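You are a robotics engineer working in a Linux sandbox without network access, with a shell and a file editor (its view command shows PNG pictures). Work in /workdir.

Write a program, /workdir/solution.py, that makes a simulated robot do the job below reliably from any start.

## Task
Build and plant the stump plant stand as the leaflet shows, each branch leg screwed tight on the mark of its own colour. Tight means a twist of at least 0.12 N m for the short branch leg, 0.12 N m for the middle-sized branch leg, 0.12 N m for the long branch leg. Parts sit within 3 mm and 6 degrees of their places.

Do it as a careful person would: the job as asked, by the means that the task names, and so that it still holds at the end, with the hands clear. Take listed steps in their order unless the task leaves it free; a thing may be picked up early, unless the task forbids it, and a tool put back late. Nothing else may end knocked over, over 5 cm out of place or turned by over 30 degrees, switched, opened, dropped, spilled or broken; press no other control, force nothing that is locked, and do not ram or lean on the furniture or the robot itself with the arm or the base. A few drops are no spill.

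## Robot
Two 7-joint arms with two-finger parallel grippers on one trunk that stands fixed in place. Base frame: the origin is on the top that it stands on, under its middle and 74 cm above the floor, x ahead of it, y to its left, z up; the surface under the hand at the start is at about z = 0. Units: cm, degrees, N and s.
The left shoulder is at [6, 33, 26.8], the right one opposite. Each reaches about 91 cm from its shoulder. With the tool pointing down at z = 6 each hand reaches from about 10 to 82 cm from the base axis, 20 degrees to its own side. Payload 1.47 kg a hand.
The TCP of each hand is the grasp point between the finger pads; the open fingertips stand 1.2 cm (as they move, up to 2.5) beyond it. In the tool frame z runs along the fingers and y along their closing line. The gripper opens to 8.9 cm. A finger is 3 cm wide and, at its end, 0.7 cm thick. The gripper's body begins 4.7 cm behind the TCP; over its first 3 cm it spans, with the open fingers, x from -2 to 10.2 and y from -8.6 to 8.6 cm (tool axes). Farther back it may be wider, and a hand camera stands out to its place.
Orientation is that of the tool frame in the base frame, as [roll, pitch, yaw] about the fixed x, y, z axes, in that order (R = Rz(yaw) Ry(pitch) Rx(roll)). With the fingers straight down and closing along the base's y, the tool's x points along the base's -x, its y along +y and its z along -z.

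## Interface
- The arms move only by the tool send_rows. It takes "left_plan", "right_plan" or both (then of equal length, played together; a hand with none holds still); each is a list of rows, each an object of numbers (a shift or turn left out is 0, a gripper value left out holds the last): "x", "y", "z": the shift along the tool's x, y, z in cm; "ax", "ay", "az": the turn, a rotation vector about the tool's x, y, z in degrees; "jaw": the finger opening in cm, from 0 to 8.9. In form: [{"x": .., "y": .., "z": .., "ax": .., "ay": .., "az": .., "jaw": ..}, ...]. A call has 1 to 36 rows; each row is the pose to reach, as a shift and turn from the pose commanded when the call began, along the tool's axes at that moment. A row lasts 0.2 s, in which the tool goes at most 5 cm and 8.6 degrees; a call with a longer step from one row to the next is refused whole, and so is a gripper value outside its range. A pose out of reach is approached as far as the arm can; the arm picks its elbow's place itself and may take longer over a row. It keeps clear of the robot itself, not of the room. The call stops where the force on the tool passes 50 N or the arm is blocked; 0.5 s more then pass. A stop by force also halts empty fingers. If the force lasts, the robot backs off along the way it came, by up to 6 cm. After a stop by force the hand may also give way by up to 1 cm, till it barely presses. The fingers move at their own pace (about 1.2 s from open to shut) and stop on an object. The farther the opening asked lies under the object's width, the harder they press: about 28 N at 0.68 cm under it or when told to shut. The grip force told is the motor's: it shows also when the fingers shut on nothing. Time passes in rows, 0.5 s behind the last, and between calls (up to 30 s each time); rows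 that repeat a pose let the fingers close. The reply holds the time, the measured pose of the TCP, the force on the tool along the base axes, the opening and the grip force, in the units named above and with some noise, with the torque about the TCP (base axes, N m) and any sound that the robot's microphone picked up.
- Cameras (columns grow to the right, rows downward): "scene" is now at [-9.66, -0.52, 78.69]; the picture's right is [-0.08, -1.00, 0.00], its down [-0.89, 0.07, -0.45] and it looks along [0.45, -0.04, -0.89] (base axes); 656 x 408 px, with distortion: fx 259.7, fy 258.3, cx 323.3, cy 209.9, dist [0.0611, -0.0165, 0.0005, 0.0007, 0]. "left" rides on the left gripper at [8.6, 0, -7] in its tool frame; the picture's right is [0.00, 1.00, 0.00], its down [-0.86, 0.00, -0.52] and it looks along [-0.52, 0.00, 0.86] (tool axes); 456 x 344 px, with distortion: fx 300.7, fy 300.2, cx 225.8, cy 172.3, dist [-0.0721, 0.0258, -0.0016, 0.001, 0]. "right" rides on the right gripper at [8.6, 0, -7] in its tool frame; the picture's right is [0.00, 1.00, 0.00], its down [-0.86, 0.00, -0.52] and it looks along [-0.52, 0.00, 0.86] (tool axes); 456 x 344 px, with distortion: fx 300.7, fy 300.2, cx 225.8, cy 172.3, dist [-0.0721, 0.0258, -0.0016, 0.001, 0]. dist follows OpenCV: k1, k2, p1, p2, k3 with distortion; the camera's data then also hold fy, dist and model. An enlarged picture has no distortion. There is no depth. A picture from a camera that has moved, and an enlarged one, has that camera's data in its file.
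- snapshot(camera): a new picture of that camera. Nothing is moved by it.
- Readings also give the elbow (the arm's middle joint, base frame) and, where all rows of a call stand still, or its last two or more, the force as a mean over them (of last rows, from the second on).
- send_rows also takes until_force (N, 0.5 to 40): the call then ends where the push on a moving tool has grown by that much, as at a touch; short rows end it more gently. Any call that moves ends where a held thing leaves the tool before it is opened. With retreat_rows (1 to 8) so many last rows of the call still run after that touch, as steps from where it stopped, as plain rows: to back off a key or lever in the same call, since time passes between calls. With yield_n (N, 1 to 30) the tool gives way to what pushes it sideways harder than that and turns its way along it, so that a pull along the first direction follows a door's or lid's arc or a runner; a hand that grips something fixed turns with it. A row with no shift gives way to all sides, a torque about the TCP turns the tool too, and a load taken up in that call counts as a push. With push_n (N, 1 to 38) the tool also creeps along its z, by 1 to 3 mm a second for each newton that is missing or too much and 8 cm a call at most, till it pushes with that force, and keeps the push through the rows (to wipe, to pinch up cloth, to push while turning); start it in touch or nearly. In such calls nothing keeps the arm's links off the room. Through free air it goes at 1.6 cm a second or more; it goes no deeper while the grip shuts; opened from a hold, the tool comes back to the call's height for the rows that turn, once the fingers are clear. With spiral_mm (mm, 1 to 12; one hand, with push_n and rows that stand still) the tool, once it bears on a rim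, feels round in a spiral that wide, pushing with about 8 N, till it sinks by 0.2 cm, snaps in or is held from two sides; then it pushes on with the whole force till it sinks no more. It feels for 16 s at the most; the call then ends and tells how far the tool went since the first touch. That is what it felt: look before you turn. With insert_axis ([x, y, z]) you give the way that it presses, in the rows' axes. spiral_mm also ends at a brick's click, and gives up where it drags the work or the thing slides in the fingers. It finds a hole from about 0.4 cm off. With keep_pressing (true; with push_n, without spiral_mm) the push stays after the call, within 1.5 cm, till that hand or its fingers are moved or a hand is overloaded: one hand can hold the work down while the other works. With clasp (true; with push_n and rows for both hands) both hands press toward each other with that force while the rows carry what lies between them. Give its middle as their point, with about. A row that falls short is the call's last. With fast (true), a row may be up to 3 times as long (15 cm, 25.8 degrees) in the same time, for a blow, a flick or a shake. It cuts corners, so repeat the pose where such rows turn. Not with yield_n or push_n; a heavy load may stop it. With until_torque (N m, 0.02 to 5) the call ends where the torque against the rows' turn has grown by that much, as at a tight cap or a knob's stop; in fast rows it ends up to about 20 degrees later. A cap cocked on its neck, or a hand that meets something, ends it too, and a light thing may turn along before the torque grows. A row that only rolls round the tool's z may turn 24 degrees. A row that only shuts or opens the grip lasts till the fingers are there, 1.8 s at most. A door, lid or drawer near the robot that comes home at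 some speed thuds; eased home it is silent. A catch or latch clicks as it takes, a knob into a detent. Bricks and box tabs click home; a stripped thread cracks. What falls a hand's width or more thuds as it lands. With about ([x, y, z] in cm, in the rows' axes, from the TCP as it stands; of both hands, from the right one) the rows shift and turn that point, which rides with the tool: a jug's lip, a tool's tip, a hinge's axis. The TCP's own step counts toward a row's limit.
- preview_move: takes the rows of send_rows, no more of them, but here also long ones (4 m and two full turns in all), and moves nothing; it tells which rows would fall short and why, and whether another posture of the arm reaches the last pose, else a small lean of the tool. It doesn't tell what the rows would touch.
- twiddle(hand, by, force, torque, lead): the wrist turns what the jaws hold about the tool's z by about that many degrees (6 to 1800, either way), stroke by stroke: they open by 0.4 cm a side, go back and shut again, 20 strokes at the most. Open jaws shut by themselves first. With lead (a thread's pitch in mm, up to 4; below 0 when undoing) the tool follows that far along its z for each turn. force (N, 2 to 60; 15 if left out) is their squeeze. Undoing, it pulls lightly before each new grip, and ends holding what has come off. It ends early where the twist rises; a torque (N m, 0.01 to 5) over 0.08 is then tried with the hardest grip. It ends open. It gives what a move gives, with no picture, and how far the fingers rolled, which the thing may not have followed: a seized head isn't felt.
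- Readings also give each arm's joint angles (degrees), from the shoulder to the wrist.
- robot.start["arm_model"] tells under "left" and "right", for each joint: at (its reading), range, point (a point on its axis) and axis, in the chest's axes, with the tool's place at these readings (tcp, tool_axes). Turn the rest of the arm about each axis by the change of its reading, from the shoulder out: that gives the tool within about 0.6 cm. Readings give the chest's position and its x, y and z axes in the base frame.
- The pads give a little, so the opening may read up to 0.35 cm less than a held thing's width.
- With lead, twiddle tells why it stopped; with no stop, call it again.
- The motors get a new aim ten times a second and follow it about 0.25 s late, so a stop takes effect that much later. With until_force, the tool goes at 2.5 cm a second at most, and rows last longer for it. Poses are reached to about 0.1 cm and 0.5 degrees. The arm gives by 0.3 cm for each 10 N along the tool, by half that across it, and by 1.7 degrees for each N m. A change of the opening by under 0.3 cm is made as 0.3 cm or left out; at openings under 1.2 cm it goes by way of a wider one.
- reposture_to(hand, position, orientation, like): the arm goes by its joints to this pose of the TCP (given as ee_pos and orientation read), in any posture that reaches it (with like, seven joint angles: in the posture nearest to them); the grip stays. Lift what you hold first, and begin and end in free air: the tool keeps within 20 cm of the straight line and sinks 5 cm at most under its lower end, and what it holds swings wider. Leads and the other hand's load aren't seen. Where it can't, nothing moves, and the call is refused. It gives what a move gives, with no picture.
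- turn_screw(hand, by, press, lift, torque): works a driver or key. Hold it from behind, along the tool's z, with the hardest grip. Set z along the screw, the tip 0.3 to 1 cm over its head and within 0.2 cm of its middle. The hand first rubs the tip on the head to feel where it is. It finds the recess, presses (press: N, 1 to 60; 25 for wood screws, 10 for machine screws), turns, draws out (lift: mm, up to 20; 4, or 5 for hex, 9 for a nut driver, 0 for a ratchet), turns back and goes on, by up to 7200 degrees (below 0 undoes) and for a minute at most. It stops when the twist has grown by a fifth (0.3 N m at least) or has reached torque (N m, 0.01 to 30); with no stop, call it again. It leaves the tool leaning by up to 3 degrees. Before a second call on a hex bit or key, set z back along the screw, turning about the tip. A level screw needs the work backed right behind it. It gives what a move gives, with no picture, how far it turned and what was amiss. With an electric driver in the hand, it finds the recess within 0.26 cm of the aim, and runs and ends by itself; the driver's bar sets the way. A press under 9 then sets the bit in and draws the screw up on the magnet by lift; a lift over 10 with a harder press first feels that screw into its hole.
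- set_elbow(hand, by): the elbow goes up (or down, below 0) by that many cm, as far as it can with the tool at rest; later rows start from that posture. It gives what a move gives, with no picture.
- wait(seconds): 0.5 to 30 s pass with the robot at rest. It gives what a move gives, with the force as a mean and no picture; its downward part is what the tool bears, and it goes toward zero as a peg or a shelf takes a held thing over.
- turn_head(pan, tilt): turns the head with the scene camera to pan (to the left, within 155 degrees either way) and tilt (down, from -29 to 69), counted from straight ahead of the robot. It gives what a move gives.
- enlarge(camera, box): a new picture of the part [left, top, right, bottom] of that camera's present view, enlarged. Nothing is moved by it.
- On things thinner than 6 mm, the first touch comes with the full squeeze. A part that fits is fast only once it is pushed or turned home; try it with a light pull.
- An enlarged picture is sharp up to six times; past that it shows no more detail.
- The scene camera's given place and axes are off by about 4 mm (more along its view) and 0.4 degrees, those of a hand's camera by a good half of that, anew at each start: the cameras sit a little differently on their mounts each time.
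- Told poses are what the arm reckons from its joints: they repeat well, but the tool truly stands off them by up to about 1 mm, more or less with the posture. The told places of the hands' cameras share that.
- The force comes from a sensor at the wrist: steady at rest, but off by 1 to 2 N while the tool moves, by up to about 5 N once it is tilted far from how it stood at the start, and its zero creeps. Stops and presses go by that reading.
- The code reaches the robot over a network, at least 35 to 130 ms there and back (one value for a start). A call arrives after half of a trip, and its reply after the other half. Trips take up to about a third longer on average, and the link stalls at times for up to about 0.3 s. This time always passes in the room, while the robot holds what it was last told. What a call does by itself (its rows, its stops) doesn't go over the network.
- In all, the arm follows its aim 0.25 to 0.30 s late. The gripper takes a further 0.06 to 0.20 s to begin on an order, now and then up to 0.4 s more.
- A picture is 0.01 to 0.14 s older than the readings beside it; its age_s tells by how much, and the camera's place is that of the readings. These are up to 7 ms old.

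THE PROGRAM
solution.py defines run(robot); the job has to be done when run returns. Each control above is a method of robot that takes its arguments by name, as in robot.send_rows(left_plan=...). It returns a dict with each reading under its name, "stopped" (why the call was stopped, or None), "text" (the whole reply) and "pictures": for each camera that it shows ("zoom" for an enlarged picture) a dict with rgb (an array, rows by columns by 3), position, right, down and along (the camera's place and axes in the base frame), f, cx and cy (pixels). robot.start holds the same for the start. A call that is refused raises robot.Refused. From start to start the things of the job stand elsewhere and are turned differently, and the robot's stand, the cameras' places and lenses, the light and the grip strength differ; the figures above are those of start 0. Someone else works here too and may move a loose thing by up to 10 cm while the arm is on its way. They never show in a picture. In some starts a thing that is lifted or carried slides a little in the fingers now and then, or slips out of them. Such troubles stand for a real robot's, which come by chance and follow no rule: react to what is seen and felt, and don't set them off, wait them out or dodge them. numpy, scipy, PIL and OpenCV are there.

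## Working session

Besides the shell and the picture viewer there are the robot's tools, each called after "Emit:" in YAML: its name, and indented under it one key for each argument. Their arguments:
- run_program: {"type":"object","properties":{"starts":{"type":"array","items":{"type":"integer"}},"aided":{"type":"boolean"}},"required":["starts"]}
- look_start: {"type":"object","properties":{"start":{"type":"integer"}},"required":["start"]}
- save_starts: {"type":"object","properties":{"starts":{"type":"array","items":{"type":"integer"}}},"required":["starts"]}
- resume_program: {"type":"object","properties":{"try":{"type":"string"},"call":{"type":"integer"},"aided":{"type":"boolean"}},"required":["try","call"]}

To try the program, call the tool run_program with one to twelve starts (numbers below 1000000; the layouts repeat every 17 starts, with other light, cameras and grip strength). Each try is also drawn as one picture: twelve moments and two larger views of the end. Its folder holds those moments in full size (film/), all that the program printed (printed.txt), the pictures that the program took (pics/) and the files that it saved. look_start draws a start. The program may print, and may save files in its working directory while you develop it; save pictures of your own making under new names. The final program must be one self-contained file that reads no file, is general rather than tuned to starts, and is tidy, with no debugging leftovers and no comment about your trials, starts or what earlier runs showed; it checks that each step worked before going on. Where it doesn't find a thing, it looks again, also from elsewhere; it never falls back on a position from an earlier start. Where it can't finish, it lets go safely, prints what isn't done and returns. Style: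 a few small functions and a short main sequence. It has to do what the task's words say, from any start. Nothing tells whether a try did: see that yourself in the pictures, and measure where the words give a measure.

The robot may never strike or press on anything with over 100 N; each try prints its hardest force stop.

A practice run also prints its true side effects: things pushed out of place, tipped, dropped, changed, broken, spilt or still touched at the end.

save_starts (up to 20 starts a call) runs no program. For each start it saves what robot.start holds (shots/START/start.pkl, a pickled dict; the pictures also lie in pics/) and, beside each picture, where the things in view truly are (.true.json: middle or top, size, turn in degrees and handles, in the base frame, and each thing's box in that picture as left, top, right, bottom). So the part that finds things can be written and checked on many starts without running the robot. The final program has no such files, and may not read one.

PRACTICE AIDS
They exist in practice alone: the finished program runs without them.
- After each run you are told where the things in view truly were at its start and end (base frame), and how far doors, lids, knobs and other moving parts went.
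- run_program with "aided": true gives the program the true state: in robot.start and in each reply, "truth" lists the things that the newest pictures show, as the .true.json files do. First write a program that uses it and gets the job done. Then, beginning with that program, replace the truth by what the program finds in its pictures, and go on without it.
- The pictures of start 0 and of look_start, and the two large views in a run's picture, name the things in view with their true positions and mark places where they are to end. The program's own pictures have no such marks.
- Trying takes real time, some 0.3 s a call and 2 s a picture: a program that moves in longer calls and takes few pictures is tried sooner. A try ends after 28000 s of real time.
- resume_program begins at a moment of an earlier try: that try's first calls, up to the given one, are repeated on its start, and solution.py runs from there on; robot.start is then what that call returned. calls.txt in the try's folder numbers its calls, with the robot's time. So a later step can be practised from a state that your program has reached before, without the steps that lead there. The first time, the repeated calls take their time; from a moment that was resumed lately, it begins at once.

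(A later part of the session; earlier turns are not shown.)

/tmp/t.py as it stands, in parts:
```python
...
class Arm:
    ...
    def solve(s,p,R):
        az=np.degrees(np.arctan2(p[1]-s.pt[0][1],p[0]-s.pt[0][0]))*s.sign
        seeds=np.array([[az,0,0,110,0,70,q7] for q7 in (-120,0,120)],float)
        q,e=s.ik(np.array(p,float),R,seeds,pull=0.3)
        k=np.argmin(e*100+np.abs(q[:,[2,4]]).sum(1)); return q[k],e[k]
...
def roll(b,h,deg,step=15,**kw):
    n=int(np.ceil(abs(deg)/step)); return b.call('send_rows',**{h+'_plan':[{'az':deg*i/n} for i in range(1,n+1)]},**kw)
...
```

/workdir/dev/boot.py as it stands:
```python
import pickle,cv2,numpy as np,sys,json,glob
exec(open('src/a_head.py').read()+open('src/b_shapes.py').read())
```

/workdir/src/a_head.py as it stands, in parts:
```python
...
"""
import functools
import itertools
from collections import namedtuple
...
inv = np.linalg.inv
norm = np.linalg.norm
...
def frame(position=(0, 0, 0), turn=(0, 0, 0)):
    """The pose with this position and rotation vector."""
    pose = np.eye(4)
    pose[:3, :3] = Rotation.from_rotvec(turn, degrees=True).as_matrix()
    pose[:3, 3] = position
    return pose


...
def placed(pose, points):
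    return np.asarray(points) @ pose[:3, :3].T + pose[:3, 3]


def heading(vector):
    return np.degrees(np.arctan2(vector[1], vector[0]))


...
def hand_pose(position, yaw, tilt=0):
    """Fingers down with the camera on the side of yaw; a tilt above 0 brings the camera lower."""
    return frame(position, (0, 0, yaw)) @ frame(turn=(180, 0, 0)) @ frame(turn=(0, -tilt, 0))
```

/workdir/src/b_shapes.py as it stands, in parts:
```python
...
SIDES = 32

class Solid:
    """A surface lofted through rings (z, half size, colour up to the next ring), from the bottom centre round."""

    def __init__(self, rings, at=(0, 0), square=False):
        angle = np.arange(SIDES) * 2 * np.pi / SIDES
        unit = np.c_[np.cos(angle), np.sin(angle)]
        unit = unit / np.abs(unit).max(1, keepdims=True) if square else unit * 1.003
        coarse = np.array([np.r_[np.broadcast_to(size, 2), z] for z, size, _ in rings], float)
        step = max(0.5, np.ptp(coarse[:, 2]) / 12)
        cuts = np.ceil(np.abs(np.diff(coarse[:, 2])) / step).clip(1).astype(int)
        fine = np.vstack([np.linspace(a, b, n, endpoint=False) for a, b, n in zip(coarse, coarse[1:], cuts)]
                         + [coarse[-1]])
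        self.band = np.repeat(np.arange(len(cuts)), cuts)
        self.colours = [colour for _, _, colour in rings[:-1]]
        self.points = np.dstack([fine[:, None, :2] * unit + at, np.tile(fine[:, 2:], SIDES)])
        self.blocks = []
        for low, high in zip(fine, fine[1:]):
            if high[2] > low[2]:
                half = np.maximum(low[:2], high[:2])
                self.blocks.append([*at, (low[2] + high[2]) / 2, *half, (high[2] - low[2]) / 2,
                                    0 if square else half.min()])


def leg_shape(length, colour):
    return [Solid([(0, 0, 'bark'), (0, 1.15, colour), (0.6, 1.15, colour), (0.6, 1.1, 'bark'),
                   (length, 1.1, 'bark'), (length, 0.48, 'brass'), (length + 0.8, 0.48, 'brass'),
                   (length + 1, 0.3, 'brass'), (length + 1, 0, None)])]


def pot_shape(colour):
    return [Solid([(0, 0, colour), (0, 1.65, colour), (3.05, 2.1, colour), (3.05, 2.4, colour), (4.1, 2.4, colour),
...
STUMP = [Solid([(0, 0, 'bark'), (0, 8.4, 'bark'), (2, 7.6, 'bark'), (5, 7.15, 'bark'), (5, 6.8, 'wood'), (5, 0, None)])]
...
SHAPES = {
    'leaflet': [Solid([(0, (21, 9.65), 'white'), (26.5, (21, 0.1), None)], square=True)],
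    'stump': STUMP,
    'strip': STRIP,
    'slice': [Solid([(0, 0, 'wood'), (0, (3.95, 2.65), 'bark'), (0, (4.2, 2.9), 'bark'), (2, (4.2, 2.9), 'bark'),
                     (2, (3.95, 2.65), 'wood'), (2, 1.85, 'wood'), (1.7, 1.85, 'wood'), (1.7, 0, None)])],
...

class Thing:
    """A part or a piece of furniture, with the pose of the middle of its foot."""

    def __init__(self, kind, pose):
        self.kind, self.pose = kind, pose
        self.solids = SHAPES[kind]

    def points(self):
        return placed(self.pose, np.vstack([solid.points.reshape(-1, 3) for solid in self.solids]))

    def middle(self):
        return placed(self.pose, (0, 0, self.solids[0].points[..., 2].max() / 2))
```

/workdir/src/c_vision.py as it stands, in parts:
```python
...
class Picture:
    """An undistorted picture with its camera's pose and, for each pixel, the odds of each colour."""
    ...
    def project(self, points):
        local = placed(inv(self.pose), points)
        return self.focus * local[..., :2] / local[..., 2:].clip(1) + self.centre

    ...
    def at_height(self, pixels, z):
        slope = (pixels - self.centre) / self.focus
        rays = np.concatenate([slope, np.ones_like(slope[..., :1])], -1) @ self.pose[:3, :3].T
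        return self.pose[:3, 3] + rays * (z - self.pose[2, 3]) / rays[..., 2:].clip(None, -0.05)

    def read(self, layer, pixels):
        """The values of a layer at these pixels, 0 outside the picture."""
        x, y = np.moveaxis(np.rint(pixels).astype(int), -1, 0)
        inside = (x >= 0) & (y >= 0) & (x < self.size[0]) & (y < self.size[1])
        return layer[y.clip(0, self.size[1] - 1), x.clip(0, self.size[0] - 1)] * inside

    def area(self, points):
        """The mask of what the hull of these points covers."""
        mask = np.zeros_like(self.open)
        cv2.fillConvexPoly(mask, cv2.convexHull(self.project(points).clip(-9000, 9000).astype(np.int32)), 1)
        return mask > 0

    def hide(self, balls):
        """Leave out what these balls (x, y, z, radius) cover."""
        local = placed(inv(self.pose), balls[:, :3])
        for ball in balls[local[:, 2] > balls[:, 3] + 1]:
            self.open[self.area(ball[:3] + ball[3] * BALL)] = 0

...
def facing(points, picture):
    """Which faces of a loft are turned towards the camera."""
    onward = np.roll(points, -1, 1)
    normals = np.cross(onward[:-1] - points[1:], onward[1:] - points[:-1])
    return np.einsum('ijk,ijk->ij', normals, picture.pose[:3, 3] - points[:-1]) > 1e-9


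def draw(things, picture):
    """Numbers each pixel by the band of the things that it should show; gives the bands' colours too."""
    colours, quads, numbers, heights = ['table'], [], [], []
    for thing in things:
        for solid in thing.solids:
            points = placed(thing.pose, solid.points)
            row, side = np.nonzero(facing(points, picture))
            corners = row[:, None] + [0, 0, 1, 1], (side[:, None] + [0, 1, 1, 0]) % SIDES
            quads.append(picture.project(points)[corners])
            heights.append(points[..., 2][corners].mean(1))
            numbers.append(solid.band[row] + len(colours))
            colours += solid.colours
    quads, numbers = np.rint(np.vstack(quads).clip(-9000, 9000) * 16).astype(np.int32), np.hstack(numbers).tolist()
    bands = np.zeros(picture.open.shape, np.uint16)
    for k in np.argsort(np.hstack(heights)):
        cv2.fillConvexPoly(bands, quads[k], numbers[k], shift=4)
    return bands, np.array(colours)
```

View /tmp/m.png

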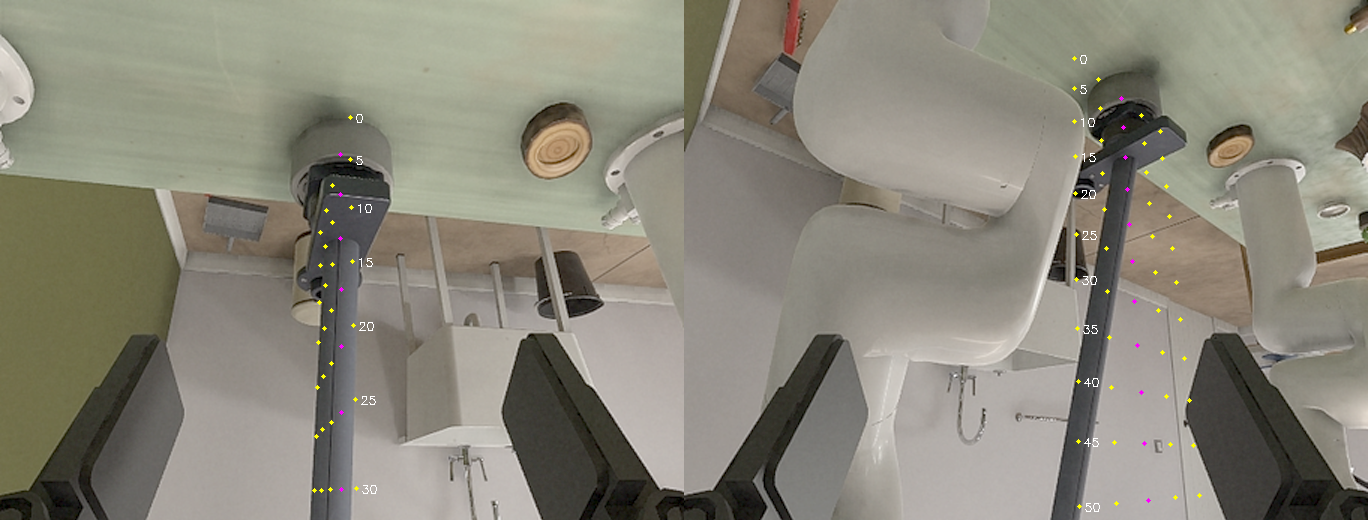

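```bash
cd /workdir
python3 - <<'E'
s=open('src/b_shapes.py').read()
a=s.index('class Solid'); b=s.index('def leg_shape')
s=s[:a]+'''class Solid:
    """A surface lofted through rings (z, half size, colour up to the next ring), from the foot round to the top."""

    def __init__(self, rings, at=(0, 0), square=False):
        angle = np.arange(SIDES) * 2 * np.pi / SIDES
        unit = np.c_[np.cos(angle), np.sin(angle)]
        unit = unit / np.abs(unit).max(1, keepdims=True) if square else unit * 1.003
        coarse = np.array([np.r_[np.broadcast_to(size, 2), z] for z, size, _ in rings], float)
        step = max(0.5, np.ptp(coarse[:, 2]) / 12)
        cuts = np.ceil(np.abs(np.diff(coarse[:, 2])) / step).clip(1).astype(int)
        fine = np.vstack([np.linspace(a, b, n, endpoint=False) for a, b, n in zip(coarse, coarse[1:], cuts)]
                         + [coarse[-1]])
        self.pose = frame((*at, 0))
        self.band = np.repeat(np.arange(len(cuts)), cuts)
        self.colours = [colour for _, _, colour in rings[:-1]]
        self.points = np.dstack([fine[:, None, :2] * unit, np.tile(fine[:, 2:], SIDES)])
        rising = np.diff(fine[:, 2]) > 0
        self.floors, self.ceilings = fine[:-1, 2][rising], fine[1:, 2][rising]
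        self.halves = np.maximum(fine[:-1, :2], fine[1:, :2])[rising]
        self.corners = self.halves.min(1) * (not square)

    def distance(self, points):
        """How far points in its own frame are from a stack of rounded slabs that encloses it."""
        out = np.abs(points[:, None, :2]) - self.halves + self.corners[:, None]
        side = norm(out.clip(0), axis=2) + out.max(2).clip(None, 0) - self.corners
        over = np.maximum(self.floors - points[:, 2:], points[:, 2:] - self.ceilings)
        return (np.hypot(side.clip(0), over.clip(0)) + np.maximum(side, over).clip(None, 0)).min(1)


'''+s[b:]
a=s.index('class Thing')
s=s[:a]+'''class Thing:
    """A part or a piece of furniture, with the pose of the middle of its foot."""

    def __init__(self, kind, pose, solids=None):
        self.kind, self.pose, self.solids = kind, pose, list(solids or SHAPES[kind])
        self.height = self.solids[0].points[..., 2].max()

    def at(self, pose):
        return Thing(self.kind, pose, self.solids)

    def lofts(self):
        return [placed(self.pose @ solid.pose, solid.points) for solid in self.solids]

    def points(self):
        return np.vstack(self.lofts()).reshape(-1, 3)

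    def middle(self):
        return placed(self.pose, (0, 0, self.height / 2))

    def radius(self):
        return norm(self.points() - self.middle(), axis=1).max()

    def join(self, other):
        for solid in map(copy.copy, other.solids):
            solid.pose = inv(self.pose) @ other.pose @ solid.pose
            self.solids.append(solid)


def gaps(balls, things):
    """For each set of balls (x, y, z, radius), its least distance from the things, counted up to 4 cm."""
    flat = balls.reshape(-1, 4)
    gap = np.full(len(flat), 4.0)
    for thing in things:
        points = thing.points()
        reach = flat[:, 3:] + 4
        near = np.flatnonzero(((flat[:, :3] > points.min(0) - reach) & (flat[:, :3] < points.max(0) + reach)).all(1))
        for solid in thing.solids if len(near) else ():
            distance = solid.distance(placed(inv(thing.pose @ solid.pose), flat[near, :3]))
            gap[near] = np.minimum(gap[near], distance - flat[near, 3])
    return gap.reshape(balls.shape[:-1]).min(-1)

'''
s=s.replace("""    'stump': STUMP,
""","""    'wall': [Solid([(0, (20, 150), 'room'), (150, (20, 150), None)], (-20, 0), square=True)],
    'bench': [Solid([(0, (150, 40), 'room'), (16, (150, 40), 'room'), (16, (150, 25), 'room'), (40, (150, 25), None)],
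                    (0, 40), square=True)],
    'post': [Solid([(0, 5.4, 'room'), (5.5, 5.4, 'room'), (9, 4.2, None)]),
             Solid([(8, (9.8, 2.8), 'room'), (12, (9.8, 2.8), None)], (-2.3, 0), square=True)],
    'stump': STUMP,
""")
open('src/b_shapes.py','w').write(s)
s=open('src/a_head.py').read().replace('import functools\n','import copy\n'); open('src/a_head.py','w').write(s)
s=open('src/c_vision.py').read()
s=s.replace("""        for solid in thing.solids:
            points = placed(thing.pose, solid.points)
""","""        for solid, points in zip(thing.solids, thing.lofts()):
""")
s+='''
def spread_out(pixels, count):
    return pixels[np.random.default_rng(0).permutation(len(pixels))[:count]]


def match(thing, picture, reach):
    """Slides a thing up to reach to where the picture's colours agree best with it: its score and pose there."""
    middle = thing.middle()
    scale = picture.scale(middle)
    bands, colours = draw([thing], picture)
    left, top, width, height = cv2.boundingRect((bands > 0).astype(np.uint8))
    if not width:
        return 0, thing.pose
    rim = int(0.5 * scale) + 1
    bands = np.pad(bands[top:top + height, left:left + width], rim)
    around = cv2.dilate(bands, np.ones((2 * rim + 1,) * 2)) * (bands == 0)
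    steps = np.linspace(-reach, reach, 2 * int(np.clip(reach / 0.2, 4, 11)) + 1) * scale
    shifts = np.array(list(itertools.product(steps, steps)))
    agree, seen, spill, whole = 0, 0, 0, 0
    for colour in np.unique(colours[np.unique(bands)[1:]]):
        inside, outside = (np.argwhere((colours == colour)[layer])[:, ::-1] + (left - rim, top - rim)
                           for layer in (bands, around))
        weight = np.sqrt(len(inside))
        spots = spread_out(inside, 60) + shifts[:, None]
        free = picture.read(picture.open, spots)
        agree = agree + weight * (picture.read(picture.odds[colour], spots) * free).mean(1)
        seen, whole = seen + weight * free.mean(1), whole + weight
        if len(outside):
            spots = spread_out(outside, 40) + shifts[:, None]
            spilt = picture.read(picture.odds[colour], spots) * picture.read(picture.open, spots)
            spill = spill + spilt.mean(1) * len(outside) / np.count_nonzero(around)
    scores = agree / np.maximum(seen, 0.75 * whole) - 0.5 * spill
    best = np.argmax(scores - 0.01 * norm(shifts, axis=1) / scale)
    return scores[best], frame(picture.at_height(picture.project(middle) + shifts[best], middle[2]) - middle) @ thing.pose


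def outline(thing, others, picture):
    """Points on the edges that a thing should show, the edges' normals in the picture, and the colours either side."""
    bands, colours = draw([thing, *others], picture)
    starts, ends, owners, first = [], [], [], 1
    for solid, points in zip(thing.solids, thing.lofts()):
        front, number = facing(points, picture), solid.band + first
        shown = np.pad(front * number[:, None], ((1, 1), (0, 0)))
        row, side = np.nonzero((shown[:-1] != shown[1:]) & (np.diff(np.r_[0, number, 0]) != 0)[:, None])
        starts.append(points[row, side])
        ends.append(points[row, (side + 1) % SIDES])
        owners.append(np.c_[shown[row, side], shown[row + 1, side]])
        row, side = np.nonzero(front != np.roll(front, 1, 1))
        starts.append(points[row, side])
        ends.append(points[row + 1, side])
        owners.append(np.c_[number[row], number[row]])
        first += len(solid.colours)
    starts, ends, owners = np.vstack(starts), np.vstack(ends), np.vstack(owners)
    points = (starts + ends) / 2
    along = picture.project(ends) - picture.project(starts)
    length = norm(along, axis=1)
    normals = along[:, ::-1] * (1, -1) / length[:, None].clip(1e-6)
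    probes = picture.project(points)[:, None] + np.array([-1.6, 1.6])[:, None] * normals[:, None]
    sides = picture.read(bands, probes)
    own = ((sides[:, :, None] == owners[:, None]) & (owners[:, None] > 0)).any((1, 2))
    keep = own & (sides[:, 0] != sides[:, 1]) & picture.read(picture.open, probes).all(1) & (length > 0.3)
    return points[keep], normals[keep], colours[sides[keep]]


def edge_strengths(picture, pixels, normals, colours, offsets):
    """How much each place along each normal looks like the edge between the two colours."""
    lines = pixels[:, None] + offsets[:, None] * normals[:, None]
    strands = [(lines + side * normals[:, None, ::-1] * (1, -1)).astype(np.float32) for side in (-1.2, 0, 1.2)]

    def across(layer):
        return np.mean([cv2.remap(layer, strand, None, cv2.INTER_LINEAR, borderMode=cv2.BORDER_REPLICATE)
                        for strand in strands], 0)

    shade = across(np.sqrt(picture.rgb))
    strength = norm(np.gradient(shade, offsets, axis=1), axis=2)
    change = np.zeros_like(strength)
    for colour in set(colours.flat) & set(picture.odds):
        odds = np.pad(across(picture.odds[colour]), ((0, 0), (4, 4)), 'edge')
        change += (odds[:, 8:] - odds[:, :-8]) * np.diff((colours == colour).astype(int))
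    return strength * (0.5 + change.clip(-0.4, 1.5) * 0.7)


def fit(thing, others, picture, slack, axes=None, reach=0.35):
    """Lays a thing's outline on the picture's edges, with this slack along and about three axes through its middle.

    Gives the pose, the share of the outline that found an edge, and the matched points.
    """
    pivot = frame(thing.middle())
    pivot[:3, :3] = np.eye(3) if axes is None else axes[:3, :3]
    slack, moved = np.array(slack, float), np.zeros(6)
    for span in (reach, reach / 2):
        trial = thing.at(pivot @ frame(moved[:3], moved[3:]) @ inv(pivot) @ thing.pose)
        points, normals, colours = outline(trial, others, picture)
        if len(points) < 12:
            return thing.pose, 0, None
        pixels, span = picture.project(points), max(3, span * picture.scale(trial.middle()))
        offsets = np.arange(-np.ceil(span) - 2, np.ceil(span) + 2.1, 0.5)
        strength = edge_strengths(picture, pixels, normals, colours, offsets)
        peaks = strength * (strength >= np.maximum(np.roll(strength, 1, 1), np.roll(strength, -1, 1)))
        slopes = np.transpose([((picture.project(placed(pivot @ frame(d[:3], d[3:]) @ inv(pivot), points)) - pixels)
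                                * normals).sum(1) * 100 for d in np.eye(6) / 100]) * slack
        trust = np.where((colours == 'bark').any(1) & (colours != 'bark').any(1), 0.6, 1)
        step, start = np.zeros(6), moved / slack.clip(1e-9)
        for blur in np.geomspace(span, 0.8, 8):
            expected = slopes @ step
            votes = peaks.clip(0, 1) * np.exp(-0.5 * ((offsets - expected[:, None]) / blur) ** 2)
            chosen = offsets[votes.argmax(1)]
            near = strength ** 2 * (np.abs(offsets - chosen[:, None]) < 1.1) + 1e-9
            found = near @ offsets / near.sum(1)
            weight = trust * votes.max(1).clip(0, 0.5)
            step = np.linalg.solve((slopes.T * weight) @ slopes + np.eye(6), slopes.T @ (weight * found) - start)
        moved = moved + step * slack
    pose = pivot @ frame(moved[:3], moved[3:]) @ inv(pivot) @ thing.pose
    share = np.mean(votes.max(1) > 0.08)
    return pose, share, (placed(inv(trial.pose), points), pixels + found[:, None] * normals, normals, weight)

'''
open('src/c_vision.py','w').write(s)
E
cat > dev/colfit.py <<'E'
import pickle,numpy as np,sys
S=pickle.load(open(sys.argv[1],'rb')); out='\n# Mean tone of each colour, and the factors that whiten its spread.\nCOLOURS = {\n'
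FLOOR=np.diag([.12,.022,.025])**2
for k,v in S.items():
    m=np.median(v,0); C=np.diag((1.48*np.median(np.abs(v-m),0))**2)+FLOOR
    for i in range(15):
        d=np.einsum('ij,jk,ik->i',v-m,np.linalg.inv(C),v-m); w=(d<10)*8/(5+d); m=w@v/w.sum(); C=((v-m).T*w)@(v-m)/(d<10).sum()*1.05+FLOOR
    W=np.linalg.cholesky(np.linalg.inv(C))
    out+="    '%s': ((%s), (%s)),\n"%(k,', '.join('%.2f'%x for x in m),', '.join('%.1f'%x for x in W[np.tril_indices(3)]))
out=out.replace('-0.00','0.00').replace('-0.0,','0.0,')+'}\n'; print(out); open('src/c_colours.py','w').write(out)
E
python3 dev/colfit.py data/tones0.pkl
```

```text
# Mean tone of each colour, and the factors that whiten its spread.
COLOURS = {
    'yellow': ((0.13, 0.20, -0.79), (4.3, 10.1, 26.8, -0.5, 0.7, 5.4)),
    'bark': ((-0.60, 0.23, -0.09), (3.8, -6.0, 13.2, -11.4, 2.8, 14.2)),
    'blue': ((0.02, -0.31, 0.68), (5.6, 1.3, 19.4, 0.8, 23.3, 17.6)),
    'brass': ((-0.51, 0.26, -0.71), (3.0, 4.5, 17.7, -1.1, 2.3, 3.0)),
    'red': ((-0.14, 0.93, 0.01), (5.1, 1.7, 9.8, -7.8, 4.2, 15.5)),
    'wood': ((0.22, 0.28, -0.22), (5.4, 10.9, 25.5, -1.1, 11.6, 14.3)),
    'black': ((-1.34, 0.09, -0.10), (5.0, -2.7, 22.0, -8.5, -4.1, 17.0)),
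    'white': ((0.33, 0.08, 0.09), (4.4, 4.6, 30.6, -17.2, 3.3, 22.4)),
    'orange': ((-0.41, 0.60, -0.16), (3.8, 12.4, 14.7, -3.1, 12.1, 13.2)),
    'table': ((0.12, -0.02, 0.01), (5.6, 3.6, 31.5, -1.9, 3.8, 33.7)),
    'navy': ((-0.58, -0.29, 0.36), (3.3, -12.5, 13.6, -6.1, 12.1, 7.2)),
    'plank': ((-0.07, 0.33, -0.25), (5.1, 2.8, 31.5, 3.0, 7.8, 19.5)),
    'grit': ((-0.30, 0.11, 0.05), (3.8, 7.1, 27.8, -13.7, -1.1, 22.9)),
    'purple': ((-0.34, 0.17, 0.31), (3.5, 13.9, 28.0, -1.1, -10.8, 19.2)),
    'teal': ((-0.44, -0.33, 0.02), (4.3, -2.8, 10.4, -21.2, 3.1, 17.5)),
    'green': ((-0.31, -0.22, -0.41), (4.2, 10.5, 18.9, -10.3, -5.6, 8.6)),
}
```

```bash
cd /workdir && cat > src/d_arm.py <<'E'

# ---------------------------------------------------------------- the arms

# Balls (link, x, y, z, radius) that enclose the right arm when it stands straight up, from its base axis.
ARM_BALLS = np.array([
    (0, 0, 0, 0, 6.6), (0, -6.5, 0, 3.5, 3.5), (0, 0, 0, 6, 5.4), (0, 0, 0, 10.5, 5.4), (0, 0, 0, 15, 5.4),
    (1, 0, 0, 20, 5.5), (1, 0, 1, 26.8, 5.8),
    (2, 0, 7, 26.8, 5.6), (2, 0, 7, 32, 5.3), (2, 0, 5.5, 37, 5.2), (2, 0, 1, 40, 5), (2, 0, 0, 45, 5),
    (3, 1, 0, 50, 5), (3, 5.2, -0.5, 56.1, 5.2),
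    (4, 5.2, -6, 56.1, 4.9), (4, 1.5, -6, 61, 4.7), (4, -2, -4.5, 66, 4.7), (4, -2.5, 0, 68, 4.6), (4, -2.5, 0, 73, 4.5),
    (5, -2.5, 0, 78, 4.7), (5, -2.5, 2.5, 84, 4.7), (5, -2.5, -2.5, 84, 4.7), (5, -2.5, 3, 90.3, 4.6),
    (5, -2.5, -3, 90.3, 4.6),
    (6, -6, 0, 90.3, 4.5), (6, -10.1, 0, 88.5, 4.6), (6, -10.1, 0, 94, 4.5)])
# Balls (x, y, z, radius) in the tool frame for the gripper's body and the camera.
BODY_BALLS = np.array(
    [(0.3, y, -7.3, 2.7) for y in (-2.6, 0, 2.6)] + [(0, y, z, 3.9) for y in (-1.5, 1.5) for z in (-11, -16)]
    + [(-3.8, 0, -10, 2.3), (5.5, 0, -10.8, 2.2), (9.1, -1, -8.3, 2.4), (9.1, 1, -8.3, 2.4)])
POLE_BALLS = np.linspace((0, 0, 11, 2.3), (-13, 0, 68, 2.3), 20)
CAMERA = frame((8.6, 0, -7), (0, -31.2, 0))
PARKED = np.array([26, -12, 0, 30, 0, 5, 0])
OPEN = 8.9


def fingertip(width):
    """How far the fingertips stand beyond the TCP."""
    return np.sqrt(30.25 - (width / 2 - 0.9) ** 2) - 3


def finger_balls(width):
    y, z = width / 2, fingertip(width)
    one = [(x, y + 0.35, z - 0.35, 0.35) for x in (-1.25, -0.4, 0.4, 1.25)]
    one += [(x, y + 0.67, z - back, 0.67) for x in (-0.95, 0, 0.95) for back in (1.3, 2.5, 3.7)]
    one += [(0, y + 1.3, z - 5.2, 1.1), (0, y + 2.3, z - 6.5, 1.1), (0, y + 3.3, -5.9, 1.3)]
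    return np.vstack([one, np.multiply(one, (1, -1, 1, 1))])


def carried(poses, balls):
    """Balls given in a frame, for each of that frame's poses."""
    centres = balls[:, :3] @ poses[:, :3, :3].transpose(0, 2, 1) + poses[:, None, :3, 3]
    return np.concatenate([centres, np.broadcast_to(balls[:, 3:], (*centres.shape[:2], 1))], 2)


def ball_gaps(balls, others):
    spans = norm(balls[:, :, None, :3] - others[..., None, :, :3], axis=3)
    return (spans - balls[:, :, None, 3] - others[..., None, :, 3]).min((1, 2))


class Arm:
    """The kinematics and the shape of one arm, for many postures at once."""

    def __init__(self, start, side):
        model = start['arm_model'][side]
        chest = np.vstack([np.c_[np.transpose(start['chest axes']), start['chest position']], (0, 0, 0, 1)])
        tool = chest @ frame(model['tcp'], Rotation.from_matrix(np.transpose(model['tool_axes'])).as_rotvec(degrees=True))
        self.low, self.high = np.transpose(model['range']) + np.array([[4], [-4]])
        self.base = placed(chest, model['point'][0]) * (1, 1, 0)
        self.mirror = 1 if side == 'right' else -1
        self.screws = np.zeros((7, 4, 4))
        for screw, axis, point in zip(self.screws, model['axis'], placed(chest, model['point'])):
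            screw[:3, :3] = np.cross(np.eye(3), chest[:3, :3] @ axis / norm(axis))
            screw[:3, 3] = -screw[:3, :3] @ point
        straighten = self.links(-np.array([model['at']]))[0]
        self.screws = straighten[:7] @ self.screws @ inv(straighten[:7])
        self.tool = straighten[7] @ tool

    def links(self, joints):
        """How far each link is displaced from the straight posture."""
        angle = np.radians(joints)[..., None, None]
        turns = np.eye(4) + np.sin(angle) * self.screws + (1 - np.cos(angle)) * (self.screws @ self.screws)
        still = np.broadcast_to(np.eye(4), (len(joints), 4, 4))
        return np.stack(list(itertools.accumulate(turns.transpose(1, 0, 2, 3), np.matmul, initial=still)), 1)

    def poses(self, joints):
        return self.links(joints)[:, 7] @ self.tool

    def postures(self, poses, joints=None):
        """Elbow-up joint angles for these tool poses, and whether they get there."""
        if joints is None:
            joints = np.tile([0., 10, 0, 100, 0, 70, 0], (len(poses), 1))
            joints[:, 0] = heading((poses[:, :3, 3] - 22 * poses[:, :3, 2] - self.base).T) * self.mirror
            joints[:, 6] = heading((inv(self.poses(joints)) @ poses)[:, :2, 0].T) * self.roll_sense()
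        joints, used = np.array(joints, float), [0, 1, 3, 4, 5, 6]
        for _ in range(22):
            links = self.links(joints)
            tool = links[:, 7] @ self.tool
            turn = Rotation.from_matrix(poses[:, :3, :3] @ tool[:, :3, :3].transpose(0, 2, 1)).as_rotvec()
            error = np.c_[poses[:, :3, 3] - tool[:, :3, 3], 20 * turn]
            screws = links[:, used] @ self.screws[used] @ inv(links[:, used])
            speeds = np.concatenate([(screws @ tool[:, None, :, 3:])[..., :3, 0], 20 * screws[..., [2, 0, 1], [1, 2, 0]]], 2)
            step = np.linalg.solve(speeds @ speeds.transpose(0, 2, 1) + np.eye(6), speeds @ error[..., None])[..., 0]
            joints[:, used] += np.degrees(step / (np.abs(step).max(1, keepdims=True) / 0.4).clip(1))
            joints[:, 6] = (joints[:, 6] + 180) % 360 - 180
            joints[:, :6] = joints[:, :6].clip(np.maximum(self.low, [-180, -180, -180, 30, -180, -180, 0])[:6], self.high[:6])
        return joints, (norm(error, axis=1) < 0.05) & (np.abs(joints[:, 6]) < self.high[6])

    def roll_sense(self):
        """1 where the last joint turns the tool positively about its z, else -1."""
        return np.sign(self.screws[6][[2, 0, 1], [1, 2, 0]] @ self.tool[:3, 2])

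    def balls(self, joints, width):
        """Balls round the links, then the gripper's body, then the fingers."""
        links = self.links(joints)
        centres = np.c_[ARM_BALLS[:, 1:4] * (1, self.mirror, 1) + self.base, np.ones(len(ARM_BALLS))]
        arm = (links[:, ARM_BALLS[:, 0].astype(int)] @ centres[..., None])[..., 0]
        arm[..., 3] = ARM_BALLS[:, 4]
        return np.concatenate([arm, carried(links[:, 7] @ self.tool, np.vstack([BODY_BALLS, finger_balls(width)]))], 1)

E
cat > dev/t_arm.py <<'E'
import pickle,time
exec(''.join(open(f'src/{n}.py').read() for n in('a_head','b_shapes','c_colours','c_vision','d_arm')))
st,o=pickle.load(open('data/survey13.pkl','rb'))
vis=[]
for side in('left','right'):
    A=Arm(st,side); print(A.base,A.roll_sense(),A.tool.round(2)[:3].tolist())
    for r in(st,o['wide'][1]): print(A.poses(np.array([r[side+'_joint angles']]))[0,:3,3]-r[side+'_ee_pos'])
    for tgt,tl in(((40,0,5),0),((84.9,-1.5,3),-40),((84.9,-1.5,3),40),((84.9,-1.5,3),-50),((14,20,3),0),((35,0,4),55),((35,0,4),-55)):
        P=np.array([hand_pose(tgt,y,tl) for y in range(0,360,10)]); t=time.time(); q,ok=A.postures(P); print(tgt,tl,ok.sum(),round(time.time()-t,3),q[ok][:1].round())
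for s in(13,6):
  st,o=pickle.load(open(f'data/survey{s}.pkl','rb'))
  for p,r in((st['pictures']['scene'],st),o['pan-60']):
    P=Picture(p)
    for side in('left','right'): P.hide(Arm(st,side).balls(np.array([r[side+'_joint angles']]),8.9)[0])
    P.hide(POLE_BALLS)
    for so in SHAPES['post']: P.open[P.area(Thing('post',np.eye(4),[so]).points())]=0
    im=p['rgb'].copy(); im[P.open==0,1]//=2; vis.append(im)
cv2.imwrite('/tmp/m.png',np.vstack([np.hstack(vis[:2]),np.hstack(vis[2:4])])[...,::-1])
E
python3 dev/t_arm.py
```

```text
[ 6.01 32.99  0.  ] -1.0 [[-1.0, -0.0, 0.0, -4.08], [0.0, -1.0, -0.0, 32.98], [0.0, -0.0, 1.0, 115.03]]
[ 0.01131109 -0.0529052   0.03530885]
[-0.03350449  0.00498325 -0.01842196]
(40, 0, 5) 0 34 0.008 [[ 44.  17.   0. 128.  -0.  35.  44.]]
(84.9, -1.5, 3) -40 0 0.007 []
(84.9, -1.5, 3) 40 0 0.007 []
(84.9, -1.5, 3) -50 4 0.007 [[ 23.  83.   0.  35.  45.  18. -55.]]
(14, 20, 3) 0 0 0.007 []
(35, 0, 4) 55 34 0.007 [[34. 47.  0. 89. 27. 94. 23.]]
(35, 0, 4) -55 32 0.007 [[ 67.  17.   0. 143. -98.  50. 156.]]
[  6.01 -33.01   0.  ] 1.0 [[-1.0, 0.0, 0.0, -4.08], [-0.0, -1.0, 0.0, -33.0], [0.0, 0.0, 1.0, 115.03]]
[ 0.01673021 -0.01104875  0.02305792]
[-0.02920656 -0.01249909 -0.01199881]
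(40, 0, 5) 0 34 0.007 [[ 44.  17.   0. 128.   0.  35.  44.]]
(84.9, -1.5, 3) -40 4 0.007 [[ 22.  80.   0.  38. -20.  24.  28.]]
(84.9, -1.5, 3) 40 3 0.007 [[  22.   80.    0.   38.  -20.   24. -152.]]
(84.9, -1.5, 3) -50 7 0.007 [[ 23.  78.   0.  42. -57.  21.  70.]]
(14, 20, 3) 0 34 0.007 [[ 81.  29.   0. 113.   0.  38.  81.]]
(35, 0, 4) 55 34 0.007 [[34. 47.  0. 89. 27. 94. 23.]]
(35, 0, 4) -55 32 0.007 [[ 67.  17.   0. 143. -98.  50. 156.]]
```

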